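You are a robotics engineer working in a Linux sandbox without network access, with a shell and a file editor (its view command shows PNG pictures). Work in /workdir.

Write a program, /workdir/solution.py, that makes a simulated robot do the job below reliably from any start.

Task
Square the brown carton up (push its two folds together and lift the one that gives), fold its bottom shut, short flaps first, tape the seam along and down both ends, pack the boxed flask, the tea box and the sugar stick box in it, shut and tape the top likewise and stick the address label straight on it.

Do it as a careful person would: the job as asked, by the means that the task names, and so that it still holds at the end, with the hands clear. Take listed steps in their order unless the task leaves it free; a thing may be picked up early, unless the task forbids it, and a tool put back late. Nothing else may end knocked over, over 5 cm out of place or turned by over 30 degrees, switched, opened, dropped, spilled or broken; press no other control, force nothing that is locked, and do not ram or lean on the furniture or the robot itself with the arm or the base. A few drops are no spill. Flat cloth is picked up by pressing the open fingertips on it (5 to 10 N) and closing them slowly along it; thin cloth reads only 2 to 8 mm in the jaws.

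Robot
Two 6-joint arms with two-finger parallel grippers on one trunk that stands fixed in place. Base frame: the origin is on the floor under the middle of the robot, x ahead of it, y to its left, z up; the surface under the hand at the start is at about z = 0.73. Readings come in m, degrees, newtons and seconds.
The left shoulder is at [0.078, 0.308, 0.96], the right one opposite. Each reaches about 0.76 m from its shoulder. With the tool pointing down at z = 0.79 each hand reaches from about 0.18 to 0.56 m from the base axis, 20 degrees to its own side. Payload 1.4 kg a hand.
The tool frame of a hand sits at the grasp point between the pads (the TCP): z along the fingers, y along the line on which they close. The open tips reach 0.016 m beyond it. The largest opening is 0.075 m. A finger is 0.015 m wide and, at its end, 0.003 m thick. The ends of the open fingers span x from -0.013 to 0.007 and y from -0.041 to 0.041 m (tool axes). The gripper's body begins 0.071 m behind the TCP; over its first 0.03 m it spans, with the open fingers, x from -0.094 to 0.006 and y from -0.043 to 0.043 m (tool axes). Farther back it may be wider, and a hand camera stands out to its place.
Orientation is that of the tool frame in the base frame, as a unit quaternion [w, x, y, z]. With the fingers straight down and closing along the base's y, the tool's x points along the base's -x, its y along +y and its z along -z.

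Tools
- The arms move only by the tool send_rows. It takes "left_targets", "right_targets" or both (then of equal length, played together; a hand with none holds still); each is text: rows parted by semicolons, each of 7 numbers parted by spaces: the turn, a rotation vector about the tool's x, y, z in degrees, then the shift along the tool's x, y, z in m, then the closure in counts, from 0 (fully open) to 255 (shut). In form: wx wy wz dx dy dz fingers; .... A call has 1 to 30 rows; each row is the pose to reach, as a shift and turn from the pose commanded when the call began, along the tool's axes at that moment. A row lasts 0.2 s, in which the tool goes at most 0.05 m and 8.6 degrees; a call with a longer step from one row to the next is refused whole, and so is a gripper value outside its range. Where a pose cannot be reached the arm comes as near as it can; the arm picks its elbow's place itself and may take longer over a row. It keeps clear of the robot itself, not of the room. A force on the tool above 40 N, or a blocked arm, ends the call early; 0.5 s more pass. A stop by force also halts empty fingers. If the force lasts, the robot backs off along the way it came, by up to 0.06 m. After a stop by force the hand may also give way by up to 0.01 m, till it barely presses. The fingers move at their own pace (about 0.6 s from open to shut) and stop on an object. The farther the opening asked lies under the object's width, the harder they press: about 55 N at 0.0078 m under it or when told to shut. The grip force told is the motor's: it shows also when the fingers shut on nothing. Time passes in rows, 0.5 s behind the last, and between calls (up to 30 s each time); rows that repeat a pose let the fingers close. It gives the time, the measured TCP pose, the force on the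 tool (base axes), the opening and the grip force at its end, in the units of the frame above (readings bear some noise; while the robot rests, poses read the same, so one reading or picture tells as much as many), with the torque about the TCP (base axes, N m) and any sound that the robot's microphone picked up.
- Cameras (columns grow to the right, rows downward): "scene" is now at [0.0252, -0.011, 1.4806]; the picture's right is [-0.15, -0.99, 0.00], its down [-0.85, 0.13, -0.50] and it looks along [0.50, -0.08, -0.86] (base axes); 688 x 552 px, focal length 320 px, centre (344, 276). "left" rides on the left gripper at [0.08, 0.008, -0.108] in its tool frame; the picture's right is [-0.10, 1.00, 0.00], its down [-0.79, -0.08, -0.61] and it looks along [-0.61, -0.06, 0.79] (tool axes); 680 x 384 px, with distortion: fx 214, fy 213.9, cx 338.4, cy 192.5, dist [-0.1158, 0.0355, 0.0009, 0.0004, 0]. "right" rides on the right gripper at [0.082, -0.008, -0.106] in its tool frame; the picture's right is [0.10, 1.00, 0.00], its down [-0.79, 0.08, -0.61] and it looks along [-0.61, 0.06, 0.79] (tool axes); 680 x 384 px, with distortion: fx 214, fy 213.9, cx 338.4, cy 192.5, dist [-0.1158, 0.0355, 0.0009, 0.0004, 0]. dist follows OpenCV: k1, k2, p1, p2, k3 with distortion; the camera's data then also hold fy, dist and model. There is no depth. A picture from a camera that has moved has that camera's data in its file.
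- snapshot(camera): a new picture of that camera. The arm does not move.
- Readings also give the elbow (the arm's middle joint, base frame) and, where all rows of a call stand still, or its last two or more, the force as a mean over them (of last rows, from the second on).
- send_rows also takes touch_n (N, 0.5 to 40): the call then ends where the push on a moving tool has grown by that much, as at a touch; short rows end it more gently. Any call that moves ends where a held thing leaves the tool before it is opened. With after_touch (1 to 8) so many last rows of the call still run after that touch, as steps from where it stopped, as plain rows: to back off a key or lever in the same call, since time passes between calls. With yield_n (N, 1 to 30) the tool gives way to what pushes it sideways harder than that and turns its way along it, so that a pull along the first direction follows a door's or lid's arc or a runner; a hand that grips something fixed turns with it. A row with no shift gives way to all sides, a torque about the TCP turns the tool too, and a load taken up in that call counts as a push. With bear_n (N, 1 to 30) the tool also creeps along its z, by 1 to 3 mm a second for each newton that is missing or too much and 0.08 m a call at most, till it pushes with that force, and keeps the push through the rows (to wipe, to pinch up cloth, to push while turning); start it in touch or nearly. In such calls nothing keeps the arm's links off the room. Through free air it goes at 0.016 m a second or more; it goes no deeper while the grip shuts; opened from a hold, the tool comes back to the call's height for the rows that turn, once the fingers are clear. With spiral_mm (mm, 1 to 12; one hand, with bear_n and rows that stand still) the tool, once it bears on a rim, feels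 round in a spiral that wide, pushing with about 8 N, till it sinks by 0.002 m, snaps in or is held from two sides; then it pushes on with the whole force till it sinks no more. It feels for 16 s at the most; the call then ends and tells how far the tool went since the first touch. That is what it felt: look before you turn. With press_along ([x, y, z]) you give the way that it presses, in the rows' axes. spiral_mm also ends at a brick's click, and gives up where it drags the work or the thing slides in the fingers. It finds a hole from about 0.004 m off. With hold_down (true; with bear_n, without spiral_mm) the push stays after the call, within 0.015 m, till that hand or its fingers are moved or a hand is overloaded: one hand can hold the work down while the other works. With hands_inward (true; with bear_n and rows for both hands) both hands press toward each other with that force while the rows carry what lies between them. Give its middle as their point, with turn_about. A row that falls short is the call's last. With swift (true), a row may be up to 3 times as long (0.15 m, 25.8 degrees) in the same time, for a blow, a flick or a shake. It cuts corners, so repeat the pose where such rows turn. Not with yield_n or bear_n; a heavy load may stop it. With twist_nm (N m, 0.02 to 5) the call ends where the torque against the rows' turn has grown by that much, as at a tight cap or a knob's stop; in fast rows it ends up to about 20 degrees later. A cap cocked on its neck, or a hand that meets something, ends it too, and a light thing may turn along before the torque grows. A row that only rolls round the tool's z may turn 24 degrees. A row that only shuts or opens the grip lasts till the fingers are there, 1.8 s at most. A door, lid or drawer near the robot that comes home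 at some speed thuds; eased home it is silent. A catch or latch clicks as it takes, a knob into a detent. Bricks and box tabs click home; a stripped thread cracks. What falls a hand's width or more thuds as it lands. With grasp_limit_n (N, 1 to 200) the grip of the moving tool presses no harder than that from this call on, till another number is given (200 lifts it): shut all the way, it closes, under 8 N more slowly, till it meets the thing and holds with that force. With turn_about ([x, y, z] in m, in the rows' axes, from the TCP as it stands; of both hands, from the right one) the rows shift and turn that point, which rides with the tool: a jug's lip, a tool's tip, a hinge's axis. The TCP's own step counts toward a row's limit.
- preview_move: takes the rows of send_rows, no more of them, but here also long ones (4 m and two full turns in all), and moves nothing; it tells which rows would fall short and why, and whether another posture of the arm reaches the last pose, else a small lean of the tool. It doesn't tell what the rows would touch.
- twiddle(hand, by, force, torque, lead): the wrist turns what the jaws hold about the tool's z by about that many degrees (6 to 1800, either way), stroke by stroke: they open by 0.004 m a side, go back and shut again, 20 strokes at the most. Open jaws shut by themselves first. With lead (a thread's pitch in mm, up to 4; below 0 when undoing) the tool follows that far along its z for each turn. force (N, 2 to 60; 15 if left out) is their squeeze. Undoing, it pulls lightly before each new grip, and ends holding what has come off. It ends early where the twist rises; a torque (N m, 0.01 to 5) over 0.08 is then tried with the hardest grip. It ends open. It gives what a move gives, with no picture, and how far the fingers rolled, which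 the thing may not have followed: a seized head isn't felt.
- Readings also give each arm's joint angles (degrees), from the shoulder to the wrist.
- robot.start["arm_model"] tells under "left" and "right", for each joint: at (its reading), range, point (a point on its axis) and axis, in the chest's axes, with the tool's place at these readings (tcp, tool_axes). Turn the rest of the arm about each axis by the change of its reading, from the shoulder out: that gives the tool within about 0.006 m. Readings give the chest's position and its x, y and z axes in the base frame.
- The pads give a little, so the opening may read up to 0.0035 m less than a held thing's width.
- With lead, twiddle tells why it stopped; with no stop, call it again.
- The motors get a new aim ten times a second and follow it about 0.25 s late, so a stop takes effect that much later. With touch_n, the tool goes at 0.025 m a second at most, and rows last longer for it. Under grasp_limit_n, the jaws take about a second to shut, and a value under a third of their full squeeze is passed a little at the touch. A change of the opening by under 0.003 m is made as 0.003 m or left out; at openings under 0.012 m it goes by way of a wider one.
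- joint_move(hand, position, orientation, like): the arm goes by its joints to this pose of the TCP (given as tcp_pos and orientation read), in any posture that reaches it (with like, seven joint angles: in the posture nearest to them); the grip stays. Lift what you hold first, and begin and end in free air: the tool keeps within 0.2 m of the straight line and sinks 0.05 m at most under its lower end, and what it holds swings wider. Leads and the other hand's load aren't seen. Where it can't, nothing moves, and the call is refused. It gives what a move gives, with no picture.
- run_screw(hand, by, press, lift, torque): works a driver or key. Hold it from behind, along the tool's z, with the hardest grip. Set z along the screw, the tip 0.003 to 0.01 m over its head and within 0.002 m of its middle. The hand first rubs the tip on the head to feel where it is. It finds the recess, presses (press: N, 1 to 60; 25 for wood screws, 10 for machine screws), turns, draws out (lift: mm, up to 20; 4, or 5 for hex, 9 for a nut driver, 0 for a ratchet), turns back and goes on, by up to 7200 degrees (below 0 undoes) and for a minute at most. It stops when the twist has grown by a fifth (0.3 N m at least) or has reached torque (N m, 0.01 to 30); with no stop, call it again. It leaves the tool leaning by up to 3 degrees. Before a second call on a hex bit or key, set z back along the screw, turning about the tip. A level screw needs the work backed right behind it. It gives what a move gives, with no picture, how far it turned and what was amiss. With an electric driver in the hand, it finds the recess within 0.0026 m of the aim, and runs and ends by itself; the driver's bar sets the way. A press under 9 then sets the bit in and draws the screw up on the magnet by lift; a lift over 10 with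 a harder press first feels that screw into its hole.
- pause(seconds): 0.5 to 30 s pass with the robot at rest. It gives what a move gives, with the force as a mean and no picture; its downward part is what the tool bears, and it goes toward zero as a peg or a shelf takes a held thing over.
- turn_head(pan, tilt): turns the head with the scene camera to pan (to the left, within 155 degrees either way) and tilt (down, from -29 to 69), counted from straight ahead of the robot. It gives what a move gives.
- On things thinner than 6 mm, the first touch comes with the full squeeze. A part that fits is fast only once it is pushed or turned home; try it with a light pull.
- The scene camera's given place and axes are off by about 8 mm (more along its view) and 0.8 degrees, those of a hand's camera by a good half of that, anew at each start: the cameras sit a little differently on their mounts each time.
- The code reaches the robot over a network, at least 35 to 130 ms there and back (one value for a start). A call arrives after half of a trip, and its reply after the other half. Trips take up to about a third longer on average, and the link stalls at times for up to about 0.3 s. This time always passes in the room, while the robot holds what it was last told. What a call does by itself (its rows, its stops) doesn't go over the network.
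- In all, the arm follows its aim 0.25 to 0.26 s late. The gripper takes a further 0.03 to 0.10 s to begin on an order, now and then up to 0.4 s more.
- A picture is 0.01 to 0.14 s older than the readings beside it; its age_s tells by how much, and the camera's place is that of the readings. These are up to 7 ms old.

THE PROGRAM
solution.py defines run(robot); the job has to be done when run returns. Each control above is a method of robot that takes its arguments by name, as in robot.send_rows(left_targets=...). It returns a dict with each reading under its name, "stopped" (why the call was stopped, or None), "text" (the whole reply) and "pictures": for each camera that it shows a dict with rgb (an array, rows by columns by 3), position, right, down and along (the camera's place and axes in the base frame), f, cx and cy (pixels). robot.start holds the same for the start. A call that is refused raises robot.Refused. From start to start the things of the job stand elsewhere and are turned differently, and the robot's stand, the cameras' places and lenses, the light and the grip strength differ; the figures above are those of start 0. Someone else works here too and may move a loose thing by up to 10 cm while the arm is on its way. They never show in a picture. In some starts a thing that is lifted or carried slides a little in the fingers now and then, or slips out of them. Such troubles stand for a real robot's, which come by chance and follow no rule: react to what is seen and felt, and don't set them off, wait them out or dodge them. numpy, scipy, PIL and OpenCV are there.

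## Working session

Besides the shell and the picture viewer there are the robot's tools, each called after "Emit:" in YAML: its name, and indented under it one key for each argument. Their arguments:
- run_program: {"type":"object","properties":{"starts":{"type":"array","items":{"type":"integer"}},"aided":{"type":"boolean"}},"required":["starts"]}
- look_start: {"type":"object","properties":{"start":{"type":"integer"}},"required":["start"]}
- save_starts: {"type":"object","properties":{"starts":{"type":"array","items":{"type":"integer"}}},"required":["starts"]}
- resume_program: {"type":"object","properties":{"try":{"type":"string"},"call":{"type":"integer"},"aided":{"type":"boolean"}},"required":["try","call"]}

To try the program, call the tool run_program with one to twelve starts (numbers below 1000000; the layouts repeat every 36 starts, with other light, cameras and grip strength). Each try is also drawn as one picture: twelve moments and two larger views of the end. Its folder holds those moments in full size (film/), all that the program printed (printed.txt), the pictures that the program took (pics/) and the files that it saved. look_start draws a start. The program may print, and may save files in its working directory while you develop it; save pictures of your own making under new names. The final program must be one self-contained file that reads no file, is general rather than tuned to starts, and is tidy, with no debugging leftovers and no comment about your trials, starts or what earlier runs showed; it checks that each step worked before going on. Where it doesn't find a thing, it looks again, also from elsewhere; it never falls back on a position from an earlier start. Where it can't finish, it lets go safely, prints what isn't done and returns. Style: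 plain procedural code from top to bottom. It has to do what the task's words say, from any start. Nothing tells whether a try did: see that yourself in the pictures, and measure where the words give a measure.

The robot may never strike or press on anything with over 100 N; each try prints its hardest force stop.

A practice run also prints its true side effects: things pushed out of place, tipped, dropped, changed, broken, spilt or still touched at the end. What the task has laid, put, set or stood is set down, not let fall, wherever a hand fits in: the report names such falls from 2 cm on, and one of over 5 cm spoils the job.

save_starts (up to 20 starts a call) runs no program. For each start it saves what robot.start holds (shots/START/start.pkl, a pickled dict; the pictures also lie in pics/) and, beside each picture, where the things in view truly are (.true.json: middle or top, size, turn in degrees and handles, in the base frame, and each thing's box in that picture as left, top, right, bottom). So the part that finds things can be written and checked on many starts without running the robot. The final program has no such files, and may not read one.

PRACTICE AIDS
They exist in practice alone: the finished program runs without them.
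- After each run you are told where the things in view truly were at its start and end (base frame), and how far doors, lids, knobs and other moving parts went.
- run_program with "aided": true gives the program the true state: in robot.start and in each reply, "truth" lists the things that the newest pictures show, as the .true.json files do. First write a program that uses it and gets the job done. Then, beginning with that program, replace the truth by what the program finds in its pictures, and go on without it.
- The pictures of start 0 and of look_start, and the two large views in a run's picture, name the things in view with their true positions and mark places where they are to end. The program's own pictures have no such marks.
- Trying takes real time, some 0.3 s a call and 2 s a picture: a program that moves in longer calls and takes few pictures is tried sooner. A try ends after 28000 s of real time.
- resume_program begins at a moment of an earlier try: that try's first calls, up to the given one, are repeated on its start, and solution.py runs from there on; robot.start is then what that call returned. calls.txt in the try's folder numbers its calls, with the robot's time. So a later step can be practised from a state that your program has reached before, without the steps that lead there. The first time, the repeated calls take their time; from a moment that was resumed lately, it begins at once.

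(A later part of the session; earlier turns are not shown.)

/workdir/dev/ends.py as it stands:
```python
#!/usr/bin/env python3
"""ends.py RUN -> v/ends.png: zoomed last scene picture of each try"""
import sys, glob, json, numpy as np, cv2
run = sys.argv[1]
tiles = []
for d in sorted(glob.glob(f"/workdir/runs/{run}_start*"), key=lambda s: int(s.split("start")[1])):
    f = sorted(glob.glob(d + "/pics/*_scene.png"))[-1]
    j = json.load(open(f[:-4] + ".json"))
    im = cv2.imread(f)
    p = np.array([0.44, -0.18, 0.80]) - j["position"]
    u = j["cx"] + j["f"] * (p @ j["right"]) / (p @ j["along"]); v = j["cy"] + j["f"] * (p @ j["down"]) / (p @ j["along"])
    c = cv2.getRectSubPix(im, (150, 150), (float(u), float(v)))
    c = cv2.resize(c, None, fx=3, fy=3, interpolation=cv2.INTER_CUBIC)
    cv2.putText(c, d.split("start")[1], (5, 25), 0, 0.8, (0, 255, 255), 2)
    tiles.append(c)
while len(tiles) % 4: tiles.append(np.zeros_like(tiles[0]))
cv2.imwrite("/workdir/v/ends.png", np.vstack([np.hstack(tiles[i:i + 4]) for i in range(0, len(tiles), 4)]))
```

Emit:
run_program:
  starts: [140,141,142,143,144,145,146,147,148,149,150,151]
  aided: false

```text
start 140: the program ran to its end; ended at 1048 s after 575 calls; force stops 0; side effects: none; picture: runs/128_start140/film.png
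truly, at the start (base frame, m): brown carton middle [0.488, -0.265, 0.732], turned -90.0 degrees; boxed flask middle [0.385, 0.025, 0.757], turned 85.0 degrees; brown carton inside top [0.443, -0.265, 0.818], turned -90.0 degrees; tea box middle [0.492, 0.088, 0.751], turned -139.0 degrees; sugar stick box middle [0.509, -0.048, 0.747], turned -119.0 degrees; address label middle [0.613, 0.01, 0.805], turned -90.0 degrees; brown carton left bottom flap middle [0.398, -0.23, 0.739], turned to 0.0 degrees (shut 90.0, open 0.0); brown carton front bottom flap middle [0.394, -0.265, 0.732], turned to 0.0 degrees (shut 90.0, open 0.0); brown carton left wall middle [0.488, -0.23, 0.739], turned to 2.0 degrees (shut 90.0, open 0.0); brown carton back bottom flap middle [0.394, -0.435, 0.742], turned to 0.0 degrees (shut 90.0, open 0.0); brown carton left top flap middle [0.578, -0.23, 0.739], turned to 0.0 degrees (shut 90.0, open 0.0); brown carton front top flap middle [0.582, -0.265, 0.732], turned to 0.0 degrees (shut 90.0, open 0.0); brown carton back wall middle [0.488, -0.435, 0.742], turned to 178.0 degrees (shut 90.0, open 0.0); brown carton back top flap middle [0.582, -0.435, 0.742], turned to 0.0 degrees (shut 90.0, open 0.0); label feeder middle [0.639, 0.01, 0.767], turned -90.0 degrees
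truly, at the end (base frame, m): brown carton middle [0.441, -0.319, 0.782], turned 165.0 degrees; sugar stick box middle [0.506, -0.302, 0.755], turned 167.0 degrees; address label middle [0.469, -0.192, 0.835], turned -106.0 degrees; brown carton front top flap middle [0.452, -0.278, 0.833], turned to 90.2 degrees (shut 90.0, open 0.0); brown carton right top flap middle [0.386, -0.213, 0.829], turned to 89.9 degrees (shut 90.0, open 0.0); brown carton right wall middle [0.345, -0.203, 0.782], turned to 88.8 degrees (shut 90.0, open 0.0)
truly, parts that move: brown carton left bottom flap turns from 90 (shut) to 0 (open) degrees: 0 at the start, 0 to 126.4 on the way, 89.7 at the end; brown carton front bottom flap turns from 90 (shut) to 0 (open) degrees: 0 at the start, -1.1 to 90.3 on the way, 90 at the end; brown carton left wall turns from 90 (shut) to 0 (open) degrees: 2 at the start, 2 to 135 on the way, 88.8 at the end; brown carton back bottom flap turns from 90 (shut) to 0 (open) degrees: 0 at the start, -7.5 to 90.3 on the way, 90 at the end; brown carton left top flap turns from 90 (shut) to 0 (open) degrees: 0 at the start, -1.5 to 115.3 on the way, 90 at the end; brown carton front top flap turns from 90 (shut) to 0 (open) degrees: 0 at the start, -3.1 to 90.3 on the way, 90.2 at the end; brown carton back wall turns from 90 (shut) to 0 (open) degrees: 178 at the start, 45 to 178 on the way, 91.2 at the end; brown carton back top flap turns from 90 (shut) to 0 (open) degrees: 0 at the start, -1.3 to 90.3 on the way, 90.2 at the end
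Trying to square the carton: the flask was moved.
Trying to square the carton: something lies where the flask is to go.
The carton is packed, taped and labelled.

start 141: the program ran to its end; ended at 1021 s after 535 calls; force stops 0; side effects: none; picture: runs/128_start141/film.png
truly, at the start (base frame, m): boxed flask middle [0.376, 0.158, 0.757], turned 92.0 degrees; brown carton inside top [0.484, -0.236, 0.818], turned -116.0 degrees; tea box middle [0.467, 0.101, 0.751], turned 78.0 degrees; sugar stick box middle [0.455, -0.036, 0.747], turned 178.0 degrees; address label middle [0.606, 0.037, 0.805], turned -124.0 degrees; brown carton back bottom flap middle [0.364, -0.366, 0.742], turned to 0.0 degrees (shut 90.0, open 0.0); brown carton front bottom flap middle [0.44, -0.214, 0.732], turned to 0.0 degrees (shut 90.0, open 0.0); brown carton left bottom flap middle [0.459, -0.184, 0.739], turned to 0.0 degrees (shut 90.0, open 0.0); brown carton right bottom flap middle [0.352, -0.399, 0.735], turned to -0.0 degrees (shut 90.0, open 0.0); brown carton back wall middle [0.449, -0.408, 0.742], turned to 178.0 degrees (shut 90.0, open 0.0); brown carton left wall middle [0.539, -0.224, 0.739], turned to 2.0 degrees (shut 90.0, open 0.0); brown carton back top flap middle [0.533, -0.449, 0.742], turned to 0.0 degrees (shut 90.0, open 0.0); brown carton front top flap middle [0.608, -0.297, 0.732], turned to 0.0 degrees (shut 90.0, open 0.0); brown carton left top flap middle [0.62, -0.263, 0.739], turned to 0.0 degrees (shut 90.0, open 0.0); label feeder middle [0.628, 0.022, 0.767], turned -124.0 degrees
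truly, at the end (base frame, m): brown carton middle [0.454, -0.209, 0.782], turned 153.0 degrees; brown carton inside top [0.493, -0.131, 0.738], turned 153.0 degrees; sugar stick box middle [0.515, -0.203, 0.755], turned 157.0 degrees; address label middle [0.509, -0.092, 0.835], turned -117.0 degrees; red tape gun middle [0.536, -0.632, 0.759], turned 23.0 degrees
truly, parts that move: brown carton back bottom flap turns from 90 (shut) to 0 (open) degrees: 0 at the start, -8.5 to 90.3 on the way, 90 at the end; brown carton front bottom flap turns from 90 (shut) to 0 (open) degrees: 0 at the start, -0.7 to 90.3 on the way, 90 at the end; brown carton left bottom flap turns from 90 (shut) to 0 (open) degrees: 0 at the start, 0 to 121.3 on the way, 89.7 at the end; brown carton right bottom flap turns from 90 (shut) to 0 (open) degrees: -0 at the start, -0.1 to 118.7 on the way, 89.7 at the end; brown carton back wall turns from 90 (shut) to 0 (open) degrees: 178 at the start, 76.7 to 178 on the way, 92.2 at the end; brown carton left wall turns from 90 (shut) to 0 (open) degrees: 2 at the start, 2 to 103.3 on the way, 87.8 at the end; brown carton back top flap turns from 90 (shut) to 0 (open) degrees: 0 at the start, -1.5 to 90.3 on the way, 90.2 at the end; brown carton front top flap turns from 90 (shut) to 0 (open) degrees: 0 at the start, -3.1 to 90.3 on the way, 90.2 at the end
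Starting the strip: stopped in row 16 (right hand): the held thing left the tool; the commanded pose is now the measured one.
The carton is packed, taped and labelled.

start 142: the program ran to its end; ended at 929 s after 515 calls; force stops 0; side effects: none; picture: runs/128_start142/film.png
truly, at the start (base frame, m): brown carton middle [0.431, -0.13, 0.732], turned -77.0 degrees; boxed flask middle [0.324, 0.112, 0.757], turned -89.0 degrees; brown carton inside top [0.387, -0.14, 0.818], turned -77.0 degrees; tea box middle [0.4, 0.264, 0.751], turned 8.0 degrees; sugar stick box middle [0.473, 0.141, 0.747], turned 59.0 degrees; address label middle [0.61, 0.165, 0.805], turned -109.0 degrees; brown carton left bottom flap middle [0.335, -0.116, 0.739], turned to 0.0 degrees (shut 90.0, open 0.0); brown carton front bottom flap middle [0.339, -0.151, 0.732], turned to 0.0 degrees (shut 90.0, open 0.0); brown carton left wall middle [0.423, -0.096, 0.739], turned to 2.0 degrees (shut 90.0, open 0.0); brown carton back bottom flap middle [0.377, -0.316, 0.742], turned to 0.0 degrees (shut 90.0, open 0.0); brown carton left top flap middle [0.511, -0.076, 0.739], turned to 0.0 degrees (shut 90.0, open 0.0); brown carton back wall middle [0.468, -0.296, 0.742], turned to 178.0 degrees (shut 90.0, open 0.0); brown carton front top flap middle [0.522, -0.11, 0.732], turned to 0.0 degrees (shut 90.0, open 0.0); brown carton back top flap middle [0.56, -0.275, 0.742], turned to 0.0 degrees (shut 90.0, open 0.0)
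truly, at the end (base frame, m): brown carton middle [0.417, -0.254, 0.782], turned 149.0 degrees; brown carton inside top [0.462, -0.18, 0.738], turned 149.0 degrees; sugar stick box middle [0.486, -0.257, 0.755], turned 152.0 degrees; address label middle [0.496, -0.146, 0.835], turned -121.0 degrees
truly, parts that move: brown carton left bottom flap turns from 90 (shut) to 0 (open) degrees: 0 at the start, 0 to 119.2 on the way, 89.8 at the end; brown carton front bottom flap turns from 90 (shut) to 0 (open) degrees: 0 at the start, -1.4 to 90.3 on the way, 90 at the end; brown carton left wall turns from 90 (shut) to 0 (open) degrees: 2 at the start, 2 to 135 on the way, 91 at the end; brown carton back bottom flap turns from 90 (shut) to 0 (open) degrees: 0 at the start, -7 to 90.3 on the way, 90 at the end; brown carton left top flap turns from 90 (shut) to 0 (open) degrees: 0 at the start, -3.7 to 115.1 on the way, 90 at the end; brown carton back wall turns from 90 (shut) to 0 (open) degrees: 178 at the start, 45 to 178 on the way, 89 at the end; brown carton front top flap turns from 90 (shut) to 0 (open) degrees: 0 at the start, -2 to 90.3 on the way, 90.2 at the end; brown carton back top flap turns from 90 (shut) to 0 (open) degrees: 0 at the start, -0.9 to 90.3 on the way, 90.2 at the end
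The carton is packed, taped and labelled.

start 143: the program ran to its end; ended at 1016 s after 563 calls; force stops 0; side effects: none; picture: runs/128_start143/film.png
truly, at the start (base frame, m): boxed flask middle [0.349, 0.121, 0.757], turned 89.0 degrees; brown carton inside top [0.523, -0.202, 0.818], turned -118.0 degrees; tea box middle [0.559, 0.186, 0.751], turned -91.0 degrees; sugar stick box middle [0.504, 0.013, 0.747], turned -12.0 degrees; address label middle [0.645, 0.08, 0.805], turned -90.0 degrees; brown carton front bottom flap middle [0.48, -0.179, 0.732], turned to 0.0 degrees (shut 90.0, open 0.0); brown carton left bottom flap middle [0.5, -0.15, 0.739], turned to 0.0 degrees (shut 90.0, open 0.0); brown carton back bottom flap middle [0.4, -0.329, 0.742], turned to 0.0 degrees (shut 90.0, open 0.0); brown carton right bottom flap middle [0.387, -0.362, 0.735], turned to -0.0 degrees (shut 90.0, open 0.0); brown carton left wall middle [0.579, -0.192, 0.739], turned to 2.0 degrees (shut 90.0, open 0.0); brown carton back wall middle [0.483, -0.373, 0.742], turned to 178.0 degrees (shut 90.0, open 0.0); brown carton left top flap middle [0.659, -0.234, 0.739], turned to 0.0 degrees (shut 90.0, open 0.0); brown carton back top flap middle [0.566, -0.417, 0.742], turned to 0.0 degrees (shut 90.0, open 0.0)
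truly, at the end (base frame, m): brown carton middle [0.438, -0.254, 0.782], turned 153.0 degrees; sugar stick box middle [0.496, -0.25, 0.755], turned 149.0 degrees; address label middle [0.488, -0.133, 0.835], turned -118.0 degrees
truly, parts that move: brown carton front bottom flap turns from 90 (shut) to 0 (open) degrees: 0 at the start, -1.5 to 90.3 on the way, 90 at the end; brown carton left bottom flap turns from 90 (shut) to 0 (open) degrees: 0 at the start, -0.1 to 148.5 on the way, 89.8 at the end; brown carton back bottom flap turns from 90 (shut) to 0 (open) degrees: 0 at the start, -7.8 to 90.3 on the way, 90 at the end; brown carton right bottom flap turns from 90 (shut) to 0 (open) degrees: -0 at the start, -0.7 to 115.5 on the way, 89.7 at the end; brown carton left wall turns from 90 (shut) to 0 (open) degrees: 2 at the start, 2 to 135 on the way, 87.7 at the end; brown carton back wall turns from 90 (shut) to 0 (open) degrees: 178 at the start, 45 to 178 on the way, 92.3 at the end; brown carton left top flap turns from 90 (shut) to 0 (open) degrees: 0 at the start, -2.6 to 115.1 on the way, 90 at the end; brown carton back top flap turns from 90 (shut) to 0 (open) degrees: 0 at the start, -1.2 to 90.3 on the way, 90.2 at the end
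Trying to square the carton: the tea doesn't get down to the table.
The carton is packed, taped and labelled.

start 144: the program ran to its end; ended at 947 s after 535 calls; force stops 0; side effects: none; picture: runs/128_start144/film.png
truly, at the start (base frame, m): boxed flask middle [0.328, 0.045, 0.757], turned -90.0 degrees; brown carton inside top [0.408, -0.221, 0.818], turned -90.0 degrees; tea box middle [0.43, 0.172, 0.751], turned 1.0 degrees; sugar stick box middle [0.448, -0.028, 0.747], turned 0.0 degrees; address label middle [0.563, 0.06, 0.805], turned -90.0 degrees; brown carton left bottom flap middle [0.363, -0.186, 0.739], turned to 0.0 degrees (shut 90.0, open 0.0); brown carton front bottom flap middle [0.359, -0.221, 0.732], turned to 0.0 degrees (shut 90.0, open 0.0); brown carton left wall middle [0.453, -0.186, 0.739], turned to 2.0 degrees (shut 90.0, open 0.0); brown carton back bottom flap middle [0.361, -0.391, 0.742], turned to 0.0 degrees (shut 90.0, open 0.0); brown carton left top flap middle [0.543, -0.185, 0.739], turned to 0.0 degrees (shut 90.0, open 0.0); brown carton front top flap middle [0.547, -0.22, 0.732], turned to 0.0 degrees (shut 90.0, open 0.0); brown carton back wall middle [0.454, -0.391, 0.742], turned to 178.0 degrees (shut 90.0, open 0.0); brown carton back top flap middle [0.548, -0.39, 0.742], turned to 0.0 degrees (shut 90.0, open 0.0); label feeder middle [0.589, 0.06, 0.767], turned -90.0 degrees
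truly, at the end (base frame, m): brown carton middle [0.437, -0.287, 0.782], turned 148.0 degrees; sugar stick box middle [0.499, -0.287, 0.755], turned -34.0 degrees; address label middle [0.499, -0.177, 0.835], turned -123.0 degrees; red tape gun middle [0.492, -0.646, 0.759], turned 11.0 degrees; brown carton front top flap middle [0.459, -0.25, 0.833], turned to 90.2 degrees (shut 90.0, open 0.0)
truly, parts that move: brown carton left bottom flap turns from 90 (shut) to 0 (open) degrees: 0 at the start, 0 to 126.4 on the way, 89.8 at the end; brown carton front bottom flap turns from 90 (shut) to 0 (open) degrees: 0 at the start, -1.7 to 90.3 on the way, 90 at the end; brown carton left wall turns from 90 (shut) to 0 (open) degrees: 2 at the start, 2 to 102.9 on the way, 87.7 at the end; brown carton back bottom flap turns from 90 (shut) to 0 (open) degrees: 0 at the start, -8.9 to 90.3 on the way, 90 at the end; brown carton left top flap turns from 90 (shut) to 0 (open) degrees: 0 at the start, -4 to 110.8 on the way, 90 at the end; brown carton front top flap turns from 90 (shut) to 0 (open) degrees: 0 at the start, -3.2 to 90.3 on the way, 90.2 at the end; brown carton back wall turns from 90 (shut) to 0 (open) degrees: 178 at the start, 77.1 to 178 on the way, 92.3 at the end; brown carton back top flap turns from 90 (shut) to 0 (open) degrees: 0 at the start, -1.3 to 90.3 on the way, 90.2 at the end
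Trying to put the gun back: stopped in row 4 (right hand): the held thing left the tool; the commanded pose is now the measured one.
Trying to put the gun back: the gun doesn't get down to the table.
Drawing the right hand back: stopped in row 5 (right hand): the held thing left the tool; the commanded pose is now the measured one.
The carton is packed, taped and labelled.

start 145: the program ran to its end; ended at 1032 s after 531 calls; force stops 0; side effects: none; picture: runs/128_start145/film.png
truly, at the start (base frame, m): boxed flask middle [0.322, 0.136, 0.757], turned -105.0 degrees; brown carton inside top [0.478, -0.108, 0.818], turned -110.0 degrees; tea box middle [0.488, 0.178, 0.751], turned 106.0 degrees; sugar stick box middle [0.444, 0.075, 0.747], turned 2.0 degrees; address label middle [0.582, 0.186, 0.805], turned -95.0 degrees; brown carton front bottom flap middle [0.432, -0.091, 0.732], turned to 0.0 degrees (shut 90.0, open 0.0); brown carton back bottom flap middle [0.374, -0.251, 0.742], turned to 0.0 degrees (shut 90.0, open 0.0); brown carton left bottom flap middle [0.448, -0.06, 0.739], turned to 0.0 degrees (shut 90.0, open 0.0); brown carton right bottom flap middle [0.366, -0.286, 0.735], turned to -0.0 degrees (shut 90.0, open 0.0); brown carton back wall middle [0.462, -0.283, 0.742], turned to 178.0 degrees (shut 90.0, open 0.0); brown carton left wall middle [0.532, -0.09, 0.739], turned to 2.0 degrees (shut 90.0, open 0.0); brown carton left top flap middle [0.617, -0.121, 0.739], turned to 0.0 degrees (shut 90.0, open 0.0); brown carton back top flap middle [0.551, -0.315, 0.742], turned to 0.0 degrees (shut 90.0, open 0.0)
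truly, at the end (base frame, m): brown carton middle [0.465, -0.231, 0.782], turned 153.0 degrees; brown carton inside top [0.504, -0.153, 0.738], turned 153.0 degrees; sugar stick box middle [0.521, -0.23, 0.755], turned -28.0 degrees; address label middle [0.522, -0.113, 0.835], turned -117.0 degrees
truly, parts that move: brown carton front bottom flap turns from 90 (shut) to 0 (open) degrees: 0 at the start, -1.5 to 90.3 on the way, 90 at the end; brown carton back bottom flap turns from 90 (shut) to 0 (open) degrees: 0 at the start, -8.6 to 90.3 on the way, 90 at the end; brown carton left bottom flap turns from 90 (shut) to 0 (open) degrees: 0 at the start, -0.1 to 140.7 on the way, 89.8 at the end; brown carton right bottom flap turns from 90 (shut) to 0 (open) degrees: -0 at the start, -0.7 to 125.6 on the way, 89.7 at the end; brown carton back wall turns from 90 (shut) to 0 (open) degrees: 178 at the start, 77.8 to 178 on the way, 92.3 at the end; brown carton left wall turns from 90 (shut) to 0 (open) degrees: 2 at the start, 2 to 102.2 on the way, 87.7 at the end; brown carton left top flap turns from 90 (shut) to 0 (open) degrees: 0 at the start, -4.3 to 115.2 on the way, 90 at the end; brown carton back top flap turns from 90 (shut) to 0 (open) degrees: 0 at the start, -2.6 to 90.3 on the way, 90.2 at the end
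Trying to pack the tea: the fingers don't get down beside the tea.
The carton is packed, taped and labelled.

start 146: the program ran to its end; ended at 103 s after 110 calls; force stops 0; side effects: none; picture: runs/128_start146/film.png
truly, at the start (base frame, m): boxed flask middle [0.399, 0.099, 0.757], turned 90.0 degrees; brown carton inside top [0.493, -0.215, 0.818], turned -90.0 degrees; tea box middle [0.518, 0.171, 0.751], turned 33.0 degrees; sugar stick box middle [0.548, -0.028, 0.747], turned 0.0 degrees; address label middle [0.663, 0.06, 0.805], turned -90.0 degrees; brown carton front bottom flap middle [0.444, -0.215, 0.732], turned to 0.0 degrees (shut 90.0, open 0.0); brown carton left bottom flap middle [0.448, -0.18, 0.739], turned to 0.0 degrees (shut 90.0, open 0.0); brown carton back bottom flap middle [0.444, -0.385, 0.742], turned to 0.0 degrees (shut 90.0, open 0.0); brown carton left wall middle [0.538, -0.18, 0.739], turned to 2.0 degrees (shut 90.0, open 0.0); brown carton back wall middle [0.538, -0.385, 0.742], turned to 178.0 degrees (shut 90.0, open 0.0); brown carton left top flap middle [0.628, -0.18, 0.739], turned to 0.0 degrees (shut 90.0, open 0.0); brown carton front top flap middle [0.632, -0.215, 0.732], turned to 0.0 degrees (shut 90.0, open 0.0); brown carton back top flap middle [0.632, -0.385, 0.742], turned to 0.0 degrees (shut 90.0, open 0.0); label feeder middle [0.689, 0.06, 0.767], turned -90.0 degrees
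truly, at the end (base frame, m): boxed flask middle [0.399, 0.099, 0.757], turned 90.0 degrees; brown carton inside top [0.493, -0.215, 0.818], turned -90.0 degrees; tea box middle [0.518, 0.171, 0.751], turned 33.0 degrees; sugar stick box middle [0.548, -0.028, 0.747], turned 0.0 degrees; address label middle [0.663, 0.06, 0.805], turned -90.0 degrees; brown carton right bottom flap middle [0.448, -0.42, 0.735], turned to -0.0 degrees (shut 90.0, open 0.0); brown carton back bottom flap middle [0.444, -0.385, 0.742], turned to 0.0 degrees (shut 90.0, open 0.0)
truly, parts that move: brown carton front bottom flap turns from 90 (shut) to 0 (open) degrees: 0 at the start, 0 to 0 on the way, 0 at the end; brown carton left bottom flap turns from 90 (shut) to 0 (open) degrees: 0 at the start, 0 to 0 on the way, 0 at the end; brown carton back bottom flap turns from 90 (shut) to 0 (open) degrees: 0 at the start, 0 to 0 on the way, 0 at the end; brown carton left wall turns from 90 (shut) to 0 (open) degrees: 2 at the start, 2 to 2 on the way, 2 at the end; brown carton back wall turns from 90 (shut) to 0 (open) degrees: 178 at the start, 178 to 178 on the way, 178 at the end; brown carton left top flap turns from 90 (shut) to 0 (open) degrees: 0 at the start, 0 to 0 on the way, 0 at the end; brown carton front top flap turns from 90 (shut) to 0 (open) degrees: 0 at the start, 0 to 0 on the way, 0 at the end; brown carton back top flap turns from 90 (shut) to 0 (open) degrees: 0 at the start, 0 to 0 on the way, 0 at the end
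Trying to find the things: can't find the leaflet.
Trying to find the things: can't find the leaflet.
Trying to find the things: can't find the leaflet.
Trying to find the things: can't find the leaflet.
Trying to find the things: can't find the leaflet.
Trying to find the things: can't find the leaflet.
Trying to find the things: can't find the leaflet.
Trying to find the things: can't find the leaflet.
Trying to find the things: can't find the leaflet.
Not done: find the things, square the carton, stand it bottom up, shut and tape the bottom, lay it on its end, stand it upright, pack the flask, pack the tea, pack the sugar, shut and tape the top, put the gun back, stick the label on.

start 147: the program ran to its end; ended at 979 s after 546 calls; force stops 0; side effects: none; picture: runs/128_start147/film.png
truly, at the start (base frame, m): boxed flask middle [0.322, 0.074, 0.757], turned -85.0 degrees; brown carton inside top [0.384, -0.193, 0.818], turned -96.0 degrees; tea box middle [0.37, 0.254, 0.751], turned 131.0 degrees; sugar stick box middle [0.48, 0.046, 0.747], turned 77.0 degrees; address label middle [0.587, 0.097, 0.805], turned -98.0 degrees; brown carton left bottom flap middle [0.342, -0.153, 0.739], turned to 0.0 degrees (shut 90.0, open 0.0); brown carton front bottom flap middle [0.335, -0.187, 0.732], turned to 0.0 degrees (shut 90.0, open 0.0); brown carton left wall middle [0.432, -0.163, 0.739], turned to 2.0 degrees (shut 90.0, open 0.0); brown carton back bottom flap middle [0.316, -0.356, 0.742], turned to 0.0 degrees (shut 90.0, open 0.0); brown carton left top flap middle [0.521, -0.173, 0.739], turned to 0.0 degrees (shut 90.0, open 0.0); brown carton front top flap middle [0.521, -0.208, 0.732], turned to 0.0 degrees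 (shut 90.0, open 0.0); brown carton back wall middle [0.409, -0.367, 0.742], turned to 178.0 degrees (shut 90.0, open 0.0); brown carton back top flap middle [0.503, -0.377, 0.742], turned to 0.0 degrees (shut 90.0, open 0.0); label feeder middle [0.613, 0.094, 0.767], turned -98.0 degrees
truly, at the end (base frame, m): brown carton middle [0.441, -0.252, 0.782], turned 148.0 degrees; brown carton inside top [0.487, -0.178, 0.738], turned 148.0 degrees; sugar stick box middle [0.502, -0.252, 0.755], turned -31.0 degrees; address label middle [0.508, -0.138, 0.835], turned -122.0 degrees; red tape gun middle [0.497, -0.595, 0.759], turned 0.0 degrees
truly, parts that move: brown carton left bottom flap turns from 90 (shut) to 0 (open) degrees: 0 at the start, -0.5 to 148.8 on the way, 89.8 at the end; brown carton front bottom flap turns from 90 (shut) to 0 (open) degrees: 0 at the start, -1.5 to 90.3 on the way, 90 at the end; brown carton left wall turns from 90 (shut) to 0 (open) degrees: 2 at the start, 2 to 107.4 on the way, 87.7 at the end; brown carton back bottom flap turns from 90 (shut) to 0 (open) degrees: 0 at the start, -8.4 to 90.3 on the way, 90 at the end; brown carton left top flap turns from 90 (shut) to 0 (open) degrees: 0 at the start, -4.5 to 115.1 on the way, 90 at the end; brown carton front top flap turns from 90 (shut) to 0 (open) degrees: 0 at the start, -2.2 to 90.3 on the way, 90.2 at the end; brown carton back wall turns from 90 (shut) to 0 (open) degrees: 178 at the start, 72.6 to 178 on the way, 92.3 at the end; brown carton back top flap turns from 90 (shut) to 0 (open) degrees: 0 at the start, -1.6 to 90.3 on the way, 90.2 at the end
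Starting the strip: stopped in row 10 (right hand): the held thing left the tool; the commanded pose is now the measured one.
Trying to pack the flask: stopped in row 1 (left hand): the held thing left the tool; the commanded pose is now the measured one.
The carton is packed, taped and labelled.

start 148: the program ran to its end; ended at 929 s after 529 calls; force stops 0; side effects: none; picture: runs/128_start148/film.png
truly, at the start (base frame, m): boxed flask middle [0.274, 0.046, 0.757], turned -90.0 degrees; brown carton inside top [0.403, -0.241, 0.818], turned -108.0 degrees; tea box middle [0.39, 0.109, 0.751], turned 17.0 degrees; sugar stick box middle [0.439, -0.071, 0.747], turned -12.0 degrees; address label middle [0.536, 0.096, 0.805], turned -121.0 degrees; brown carton front bottom flap middle [0.356, -0.226, 0.732], turned to 0.0 degrees (shut 90.0, open 0.0); brown carton left bottom flap middle [0.371, -0.193, 0.739], turned to 0.0 degrees (shut 90.0, open 0.0); brown carton back bottom flap middle [0.302, -0.387, 0.742], turned to 0.0 degrees (shut 90.0, open 0.0); brown carton left wall middle [0.456, -0.222, 0.739], turned to 2.0 degrees (shut 90.0, open 0.0); brown carton right bottom flap middle [0.295, -0.421, 0.735], turned to -0.0 degrees (shut 90.0, open 0.0); brown carton back wall middle [0.391, -0.416, 0.742], turned to 178.0 degrees (shut 90.0, open 0.0); brown carton left top flap middle [0.541, -0.25, 0.739], turned to 0.0 degrees (shut 90.0, open 0.0); brown carton front top flap middle [0.534, -0.285, 0.732], turned to 0.0 degrees (shut 90.0, open 0.0); brown carton back top flap middle [0.48, -0.446, 0.742], turned to 0.0 degrees (shut 90.0, open 0.0); label feeder middle [0.558, 0.083, 0.767], turned -121.0 degrees
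truly, at the end (base frame, m): brown carton middle [0.424, -0.212, 0.782], turned 153.0 degrees; brown carton inside top [0.463, -0.135, 0.738], turned 153.0 degrees; sugar stick box middle [0.487, -0.207, 0.755], turned -25.0 degrees; address label middle [0.478, -0.096, 0.835], turned -117.0 degrees
truly, parts that move: brown carton front bottom flap turns from 90 (shut) to 0 (open) degrees: 0 at the start, -1.5 to 90.3 on the way, 90 at the end; brown carton left bottom flap turns from 90 (shut) to 0 (open) degrees: 0 at the start, 0 to 127.8 on the way, 89.8 at the end; brown carton back bottom flap turns from 90 (shut) to 0 (open) degrees: 0 at the start, -8.3 to 90.3 on the way, 90 at the end; brown carton left wall turns from 90 (shut) to 0 (open) degrees: 2 at the start, 2 to 107.1 on the way, 87.7 at the end; brown carton right bottom flap turns from 90 (shut) to 0 (open) degrees: -0 at the start, -0.6 to 119.7 on the way, 89.7 at the end; brown carton back wall turns from 90 (shut) to 0 (open) degrees: 178 at the start, 72.9 to 178 on the way, 92.3 at the end; brown carton left top flap turns from 90 (shut) to 0 (open) degrees: 0 at the start, -2.9 to 109.6 on the way, 90 at the end; brown carton front top flap turns from 90 (shut) to 0 (open) degrees: 0 at the start, -3.1 to 90.3 on the way, 90.2 at the end
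Trying to pack the flask: the flask doesn't get down into the carton.
Trying to pack the sugar: the sugar was moved.
The carton is packed, taped and labelled.

start 149: the program ran to its end; ended at 937 s after 527 calls; force stops 0; side effects: none; picture: runs/128_start149/film.png
truly, at the start (base frame, m): brown carton middle [0.471, -0.166, 0.732], turned -96.0 degrees; boxed flask middle [0.371, 0.077, 0.757], turned -84.0 degrees; brown carton inside top [0.427, -0.161, 0.818], turned -96.0 degrees; tea box middle [0.565, 0.171, 0.751], turned -99.0 degrees; sugar stick box middle [0.512, 0.023, 0.747], turned -8.0 degrees; address label middle [0.649, 0.028, 0.805], turned -103.0 degrees; brown carton front bottom flap middle [0.378, -0.156, 0.732], turned to 0.0 degrees (shut 90.0, open 0.0); brown carton left bottom flap middle [0.386, -0.121, 0.739], turned to 0.0 degrees (shut 90.0, open 0.0); brown carton back bottom flap middle [0.361, -0.325, 0.742], turned to 0.0 degrees (shut 90.0, open 0.0); brown carton left wall middle [0.475, -0.131, 0.739], turned to 2.0 degrees (shut 90.0, open 0.0); brown carton back wall middle [0.454, -0.335, 0.742], turned to 178.0 degrees (shut 90.0, open 0.0); brown carton left top flap middle [0.564, -0.14, 0.739], turned to 0.0 degrees (shut 90.0, open 0.0); brown carton back top flap middle [0.547, -0.344, 0.742], turned to 0.0 degrees (shut 90.0, open 0.0)
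truly, at the end (base frame, m): brown carton middle [0.414, -0.249, 0.782], turned 154.0 degrees; brown carton inside top [0.452, -0.171, 0.738], turned 154.0 degrees; sugar stick box middle [0.474, -0.244, 0.755], turned -22.0 degrees; address label middle [0.469, -0.131, 0.835], turned -117.0 degrees
truly, parts that move: brown carton front bottom flap turns from 90 (shut) to 0 (open) degrees: 0 at the start, 0 to 90.3 on the way, 90 at the end; brown carton left bottom flap turns from 90 (shut) to 0 (open) degrees: 0 at the start, 0 to 128 on the way, 89.7 at the end; brown carton back bottom flap turns from 90 (shut) to 0 (open) degrees: 0 at the start, -8.6 to 90.3 on the way, 90 at the end; brown carton left wall turns from 90 (shut) to 0 (open) degrees: 2 at the start, 2 to 103.6 on the way, 88 at the end; brown carton back wall turns from 90 (shut) to 0 (open) degrees: 178 at the start, 76.4 to 178 on the way, 92 at the end; brown carton left top flap turns from 90 (shut) to 0 (open) degrees: 0 at the start, -2 to 115.3 on the way, 90 at the end; brown carton back top flap turns from 90 (shut) to 0 (open) degrees: 0 at the start, -1.3 to 90.3 on the way, 90.2 at the end; brown carton front top flap turns from 90 (shut) to 0 (open) degrees: 0 at the start, -2.6 to 90.3 on the way, 90.2 at the end
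Trying to square the carton: the fingers don't get down beside the sugar.
The carton is packed, taped and labelled.

start 150: the program ran to its end; ended at 939 s after 489 calls; force stops 0; side effects: none; picture: runs/128_start150/film.png
truly, at the start (base frame, m): brown carton middle [0.516, -0.155, 0.732], turned -93.0 degrees; boxed flask middle [0.447, 0.199, 0.757], turned -94.0 degrees; brown carton inside top [0.472, -0.153, 0.818], turned -93.0 degrees; tea box middle [0.618, 0.25, 0.751], turned -66.0 degrees; sugar stick box middle [0.577, 0.067, 0.747], turned -2.0 degrees; address label middle [0.692, 0.1, 0.805], turned -84.0 degrees; brown carton left bottom flap middle [0.428, -0.116, 0.739], turned to 0.0 degrees (shut 90.0, open 0.0); brown carton front bottom flap middle [0.422, -0.15, 0.732], turned to 0.0 degrees (shut 90.0, open 0.0); brown carton left wall middle [0.518, -0.12, 0.739], turned to 2.0 degrees (shut 90.0, open 0.0); brown carton back bottom flap middle [0.414, -0.32, 0.742], turned to 0.0 degrees (shut 90.0, open 0.0); brown carton back wall middle [0.507, -0.325, 0.742], turned to 178.0 degrees (shut 90.0, open 0.0); brown carton left top flap middle [0.608, -0.125, 0.739], turned to 0.0 degrees (shut 90.0, open 0.0); brown carton back top flap middle [0.601, -0.33, 0.742], turned to 0.0 degrees (shut 90.0, open 0.0)
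truly, at the end (base frame, m): brown carton middle [0.414, -0.226, 0.782], turned 153.0 degrees; brown carton inside top [0.453, -0.149, 0.738], turned 153.0 degrees; sugar stick box middle [0.473, -0.222, 0.755], turned -26.0 degrees; address label middle [0.472, -0.109, 0.836], turned -119.0 degrees
truly, parts that move: brown carton left bottom flap turns from 90 (shut) to 0 (open) degrees: 0 at the start, 0 to 119.2 on the way, 89.8 at the end; brown carton front bottom flap turns from 90 (shut) to 0 (open) degrees: 0 at the start, -1.5 to 90.3 on the way, 90 at the end; brown carton left wall turns from 90 (shut) to 0 (open) degrees: 2 at the start, 2 to 104.4 on the way, 87.7 at the end; brown carton back bottom flap turns from 90 (shut) to 0 (open) degrees: 0 at the start, -7.4 to 90.3 on the way, 90 at the end; brown carton back wall turns from 90 (shut) to 0 (open) degrees: 178 at the start, 75.6 to 178 on the way, 92.3 at the end; brown carton left top flap turns from 90 (shut) to 0 (open) degrees: 0 at the start, -4.5 to 115.1 on the way, 90 at the end; brown carton back top flap turns from 90 (shut) to 0 (open) degrees: 0 at the start, -1.5 to 90.3 on the way, 90.2 at the end; brown carton front top flap turns from 90 (shut) to 0 (open) degrees: 0 at the start, -3 to 90.3 on the way, 90.2 at the end
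The carton is packed, taped and labelled.

start 151: the program ran to its end; ended at 872 s after 463 calls; force stops 0; side effects: none; picture: runs/128_start151/film.png
truly, at the start (base frame, m): brown carton middle [0.433, -0.155, 0.732], turned -85.0 degrees; boxed flask middle [0.375, 0.236, 0.757], turned 98.0 degrees; brown carton inside top [0.388, -0.159, 0.818], turned -85.0 degrees; tea box middle [0.51, 0.205, 0.751], turned 96.0 degrees; sugar stick box middle [0.418, 0.051, 0.747], turned 24.0 degrees; address label middle [0.653, 0.177, 0.805], turned -79.0 degrees; brown carton left bottom flap middle [0.34, -0.128, 0.739], turned to 0.0 degrees (shut 90.0, open 0.0); brown carton front bottom flap middle [0.339, -0.163, 0.732], turned to 0.0 degrees (shut 90.0, open 0.0); brown carton left wall middle [0.429, -0.12, 0.739], turned to 2.0 degrees (shut 90.0, open 0.0); brown carton back bottom flap middle [0.354, -0.332, 0.742], turned to 0.0 degrees (shut 90.0, open 0.0); brown carton left top flap middle [0.519, -0.111, 0.739], turned to 0.0 degrees (shut 90.0, open 0.0); brown carton front top flap middle [0.526, -0.146, 0.732], turned to 0.0 degrees (shut 90.0, open 0.0); brown carton back wall middle [0.448, -0.324, 0.742], turned to 178.0 degrees (shut 90.0, open 0.0); brown carton back top flap middle [0.541, -0.315, 0.742], turned to 0.0 degrees (shut 90.0, open 0.0)
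truly, at the end (base frame, m): brown carton middle [0.443, -0.22, 0.782], turned 153.0 degrees; brown carton inside top [0.482, -0.143, 0.738], turned 153.0 degrees; sugar stick box middle [0.501, -0.214, 0.755], turned -19.0 degrees; address label middle [0.5, -0.105, 0.835], turned -117.0 degrees
truly, parts that move: brown carton left bottom flap turns from 90 (shut) to 0 (open) degrees: 0 at the start, 0 to 126.3 on the way, 89.7 at the end; brown carton front bottom flap turns from 90 (shut) to 0 (open) degrees: 0 at the start, -0.9 to 90.3 on the way, 90 at the end; brown carton left wall turns from 90 (shut) to 0 (open) degrees: 2 at the start, 2 to 104.6 on the way, 87.7 at the end; brown carton back bottom flap turns from 90 (shut) to 0 (open) degrees: 0 at the start, -7.1 to 90.3 on the way, 90 at the end; brown carton left top flap turns from 90 (shut) to 0 (open) degrees: 0 at the start, -4.4 to 111.9 on the way, 90 at the end; brown carton front top flap turns from 90 (shut) to 0 (open) degrees: 0 at the start, -3.4 to 90.3 on the way, 90.2 at the end; brown carton back wall turns from 90 (shut) to 0 (open) degrees: 178 at the start, 75.4 to 178 on the way, 92.3 at the end; brown carton back top flap turns from 90 (shut) to 0 (open) degrees: 0 at the start, -1 to 90.3 on the way, 90.2 at the end
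The carton is packed, taped and labelled.
```

```bash
cd /workdir && python3 dev/ends.py 128 ; python3 dev/tapes.py 128; ls runs/128_start146/pics | head -20; grep -n -i "leaflet" solution.py
```

```text
140 [343, 546]
141 [269, 518]
142 [267, 497]
143 [333, 538]
144 [266, 467]
145 [293, 514]
146 []
000_left.json
000_left.png
000_right.json
000_right.png
000_scene.json
000_scene.png
005_scene.json
005_scene.png
006_scene.json
006_scene.png
008_scene.json
008_scene.png
011_scene.json
011_scene.png
014_scene.json
014_scene.png
017_scene.json
017_scene.png
018_scene.json
018_scene.png
677:LEAFLET = np.array([[-0.0965, -0.21, 0], [-0.0965, 0.21, 0], [0.06, -0.21, 0.265], [0.06, 0.21, 0.265]])
699:    if name == "leaflet":
701:        return [LEAFLET], without_print(np.where(np.isnan(light), np.nan, white), 31), (0.193, 0.42, 0.265, 30), (-15, 15)
851:    """The colours of the leaflet's drawings of cartons; NaN elsewhere."""
852:    leaflet = outline(view, posed([LEAFLET], *THINGS["leaflet"][0][:2], THINGS["leaflet"][1]))
853:    return np.where(cv2.dilate(leaflet * (tinted(view, BROWN) > 0), np.ones((5, 5)))[..., None] > 0, view["colour"], np.nan)
1005:    names = (*BOXES, "flat", "gun", "feeder", "leaflet")
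2434:    THINGS.update(unseen=(on_table(0.6, -0.2), 0, (0.8, 1.4, 0.08)), leaflet=(on_table(0.7, -0.2), 0, (0.2, 0.8, 0.27)))Traceback (most recent call last):
  File "/workdir/dev/tapes.py", line 17, in <module>
    bottom = [f for f in far if num(f) < num(lefts[0])][-1]; top = far[-1]
             ~~~~~~~~~~~~~~~~~~~~~~~~~~~~~~~~~~~~~~~~~~^^^^
IndexError: list index out of range
```

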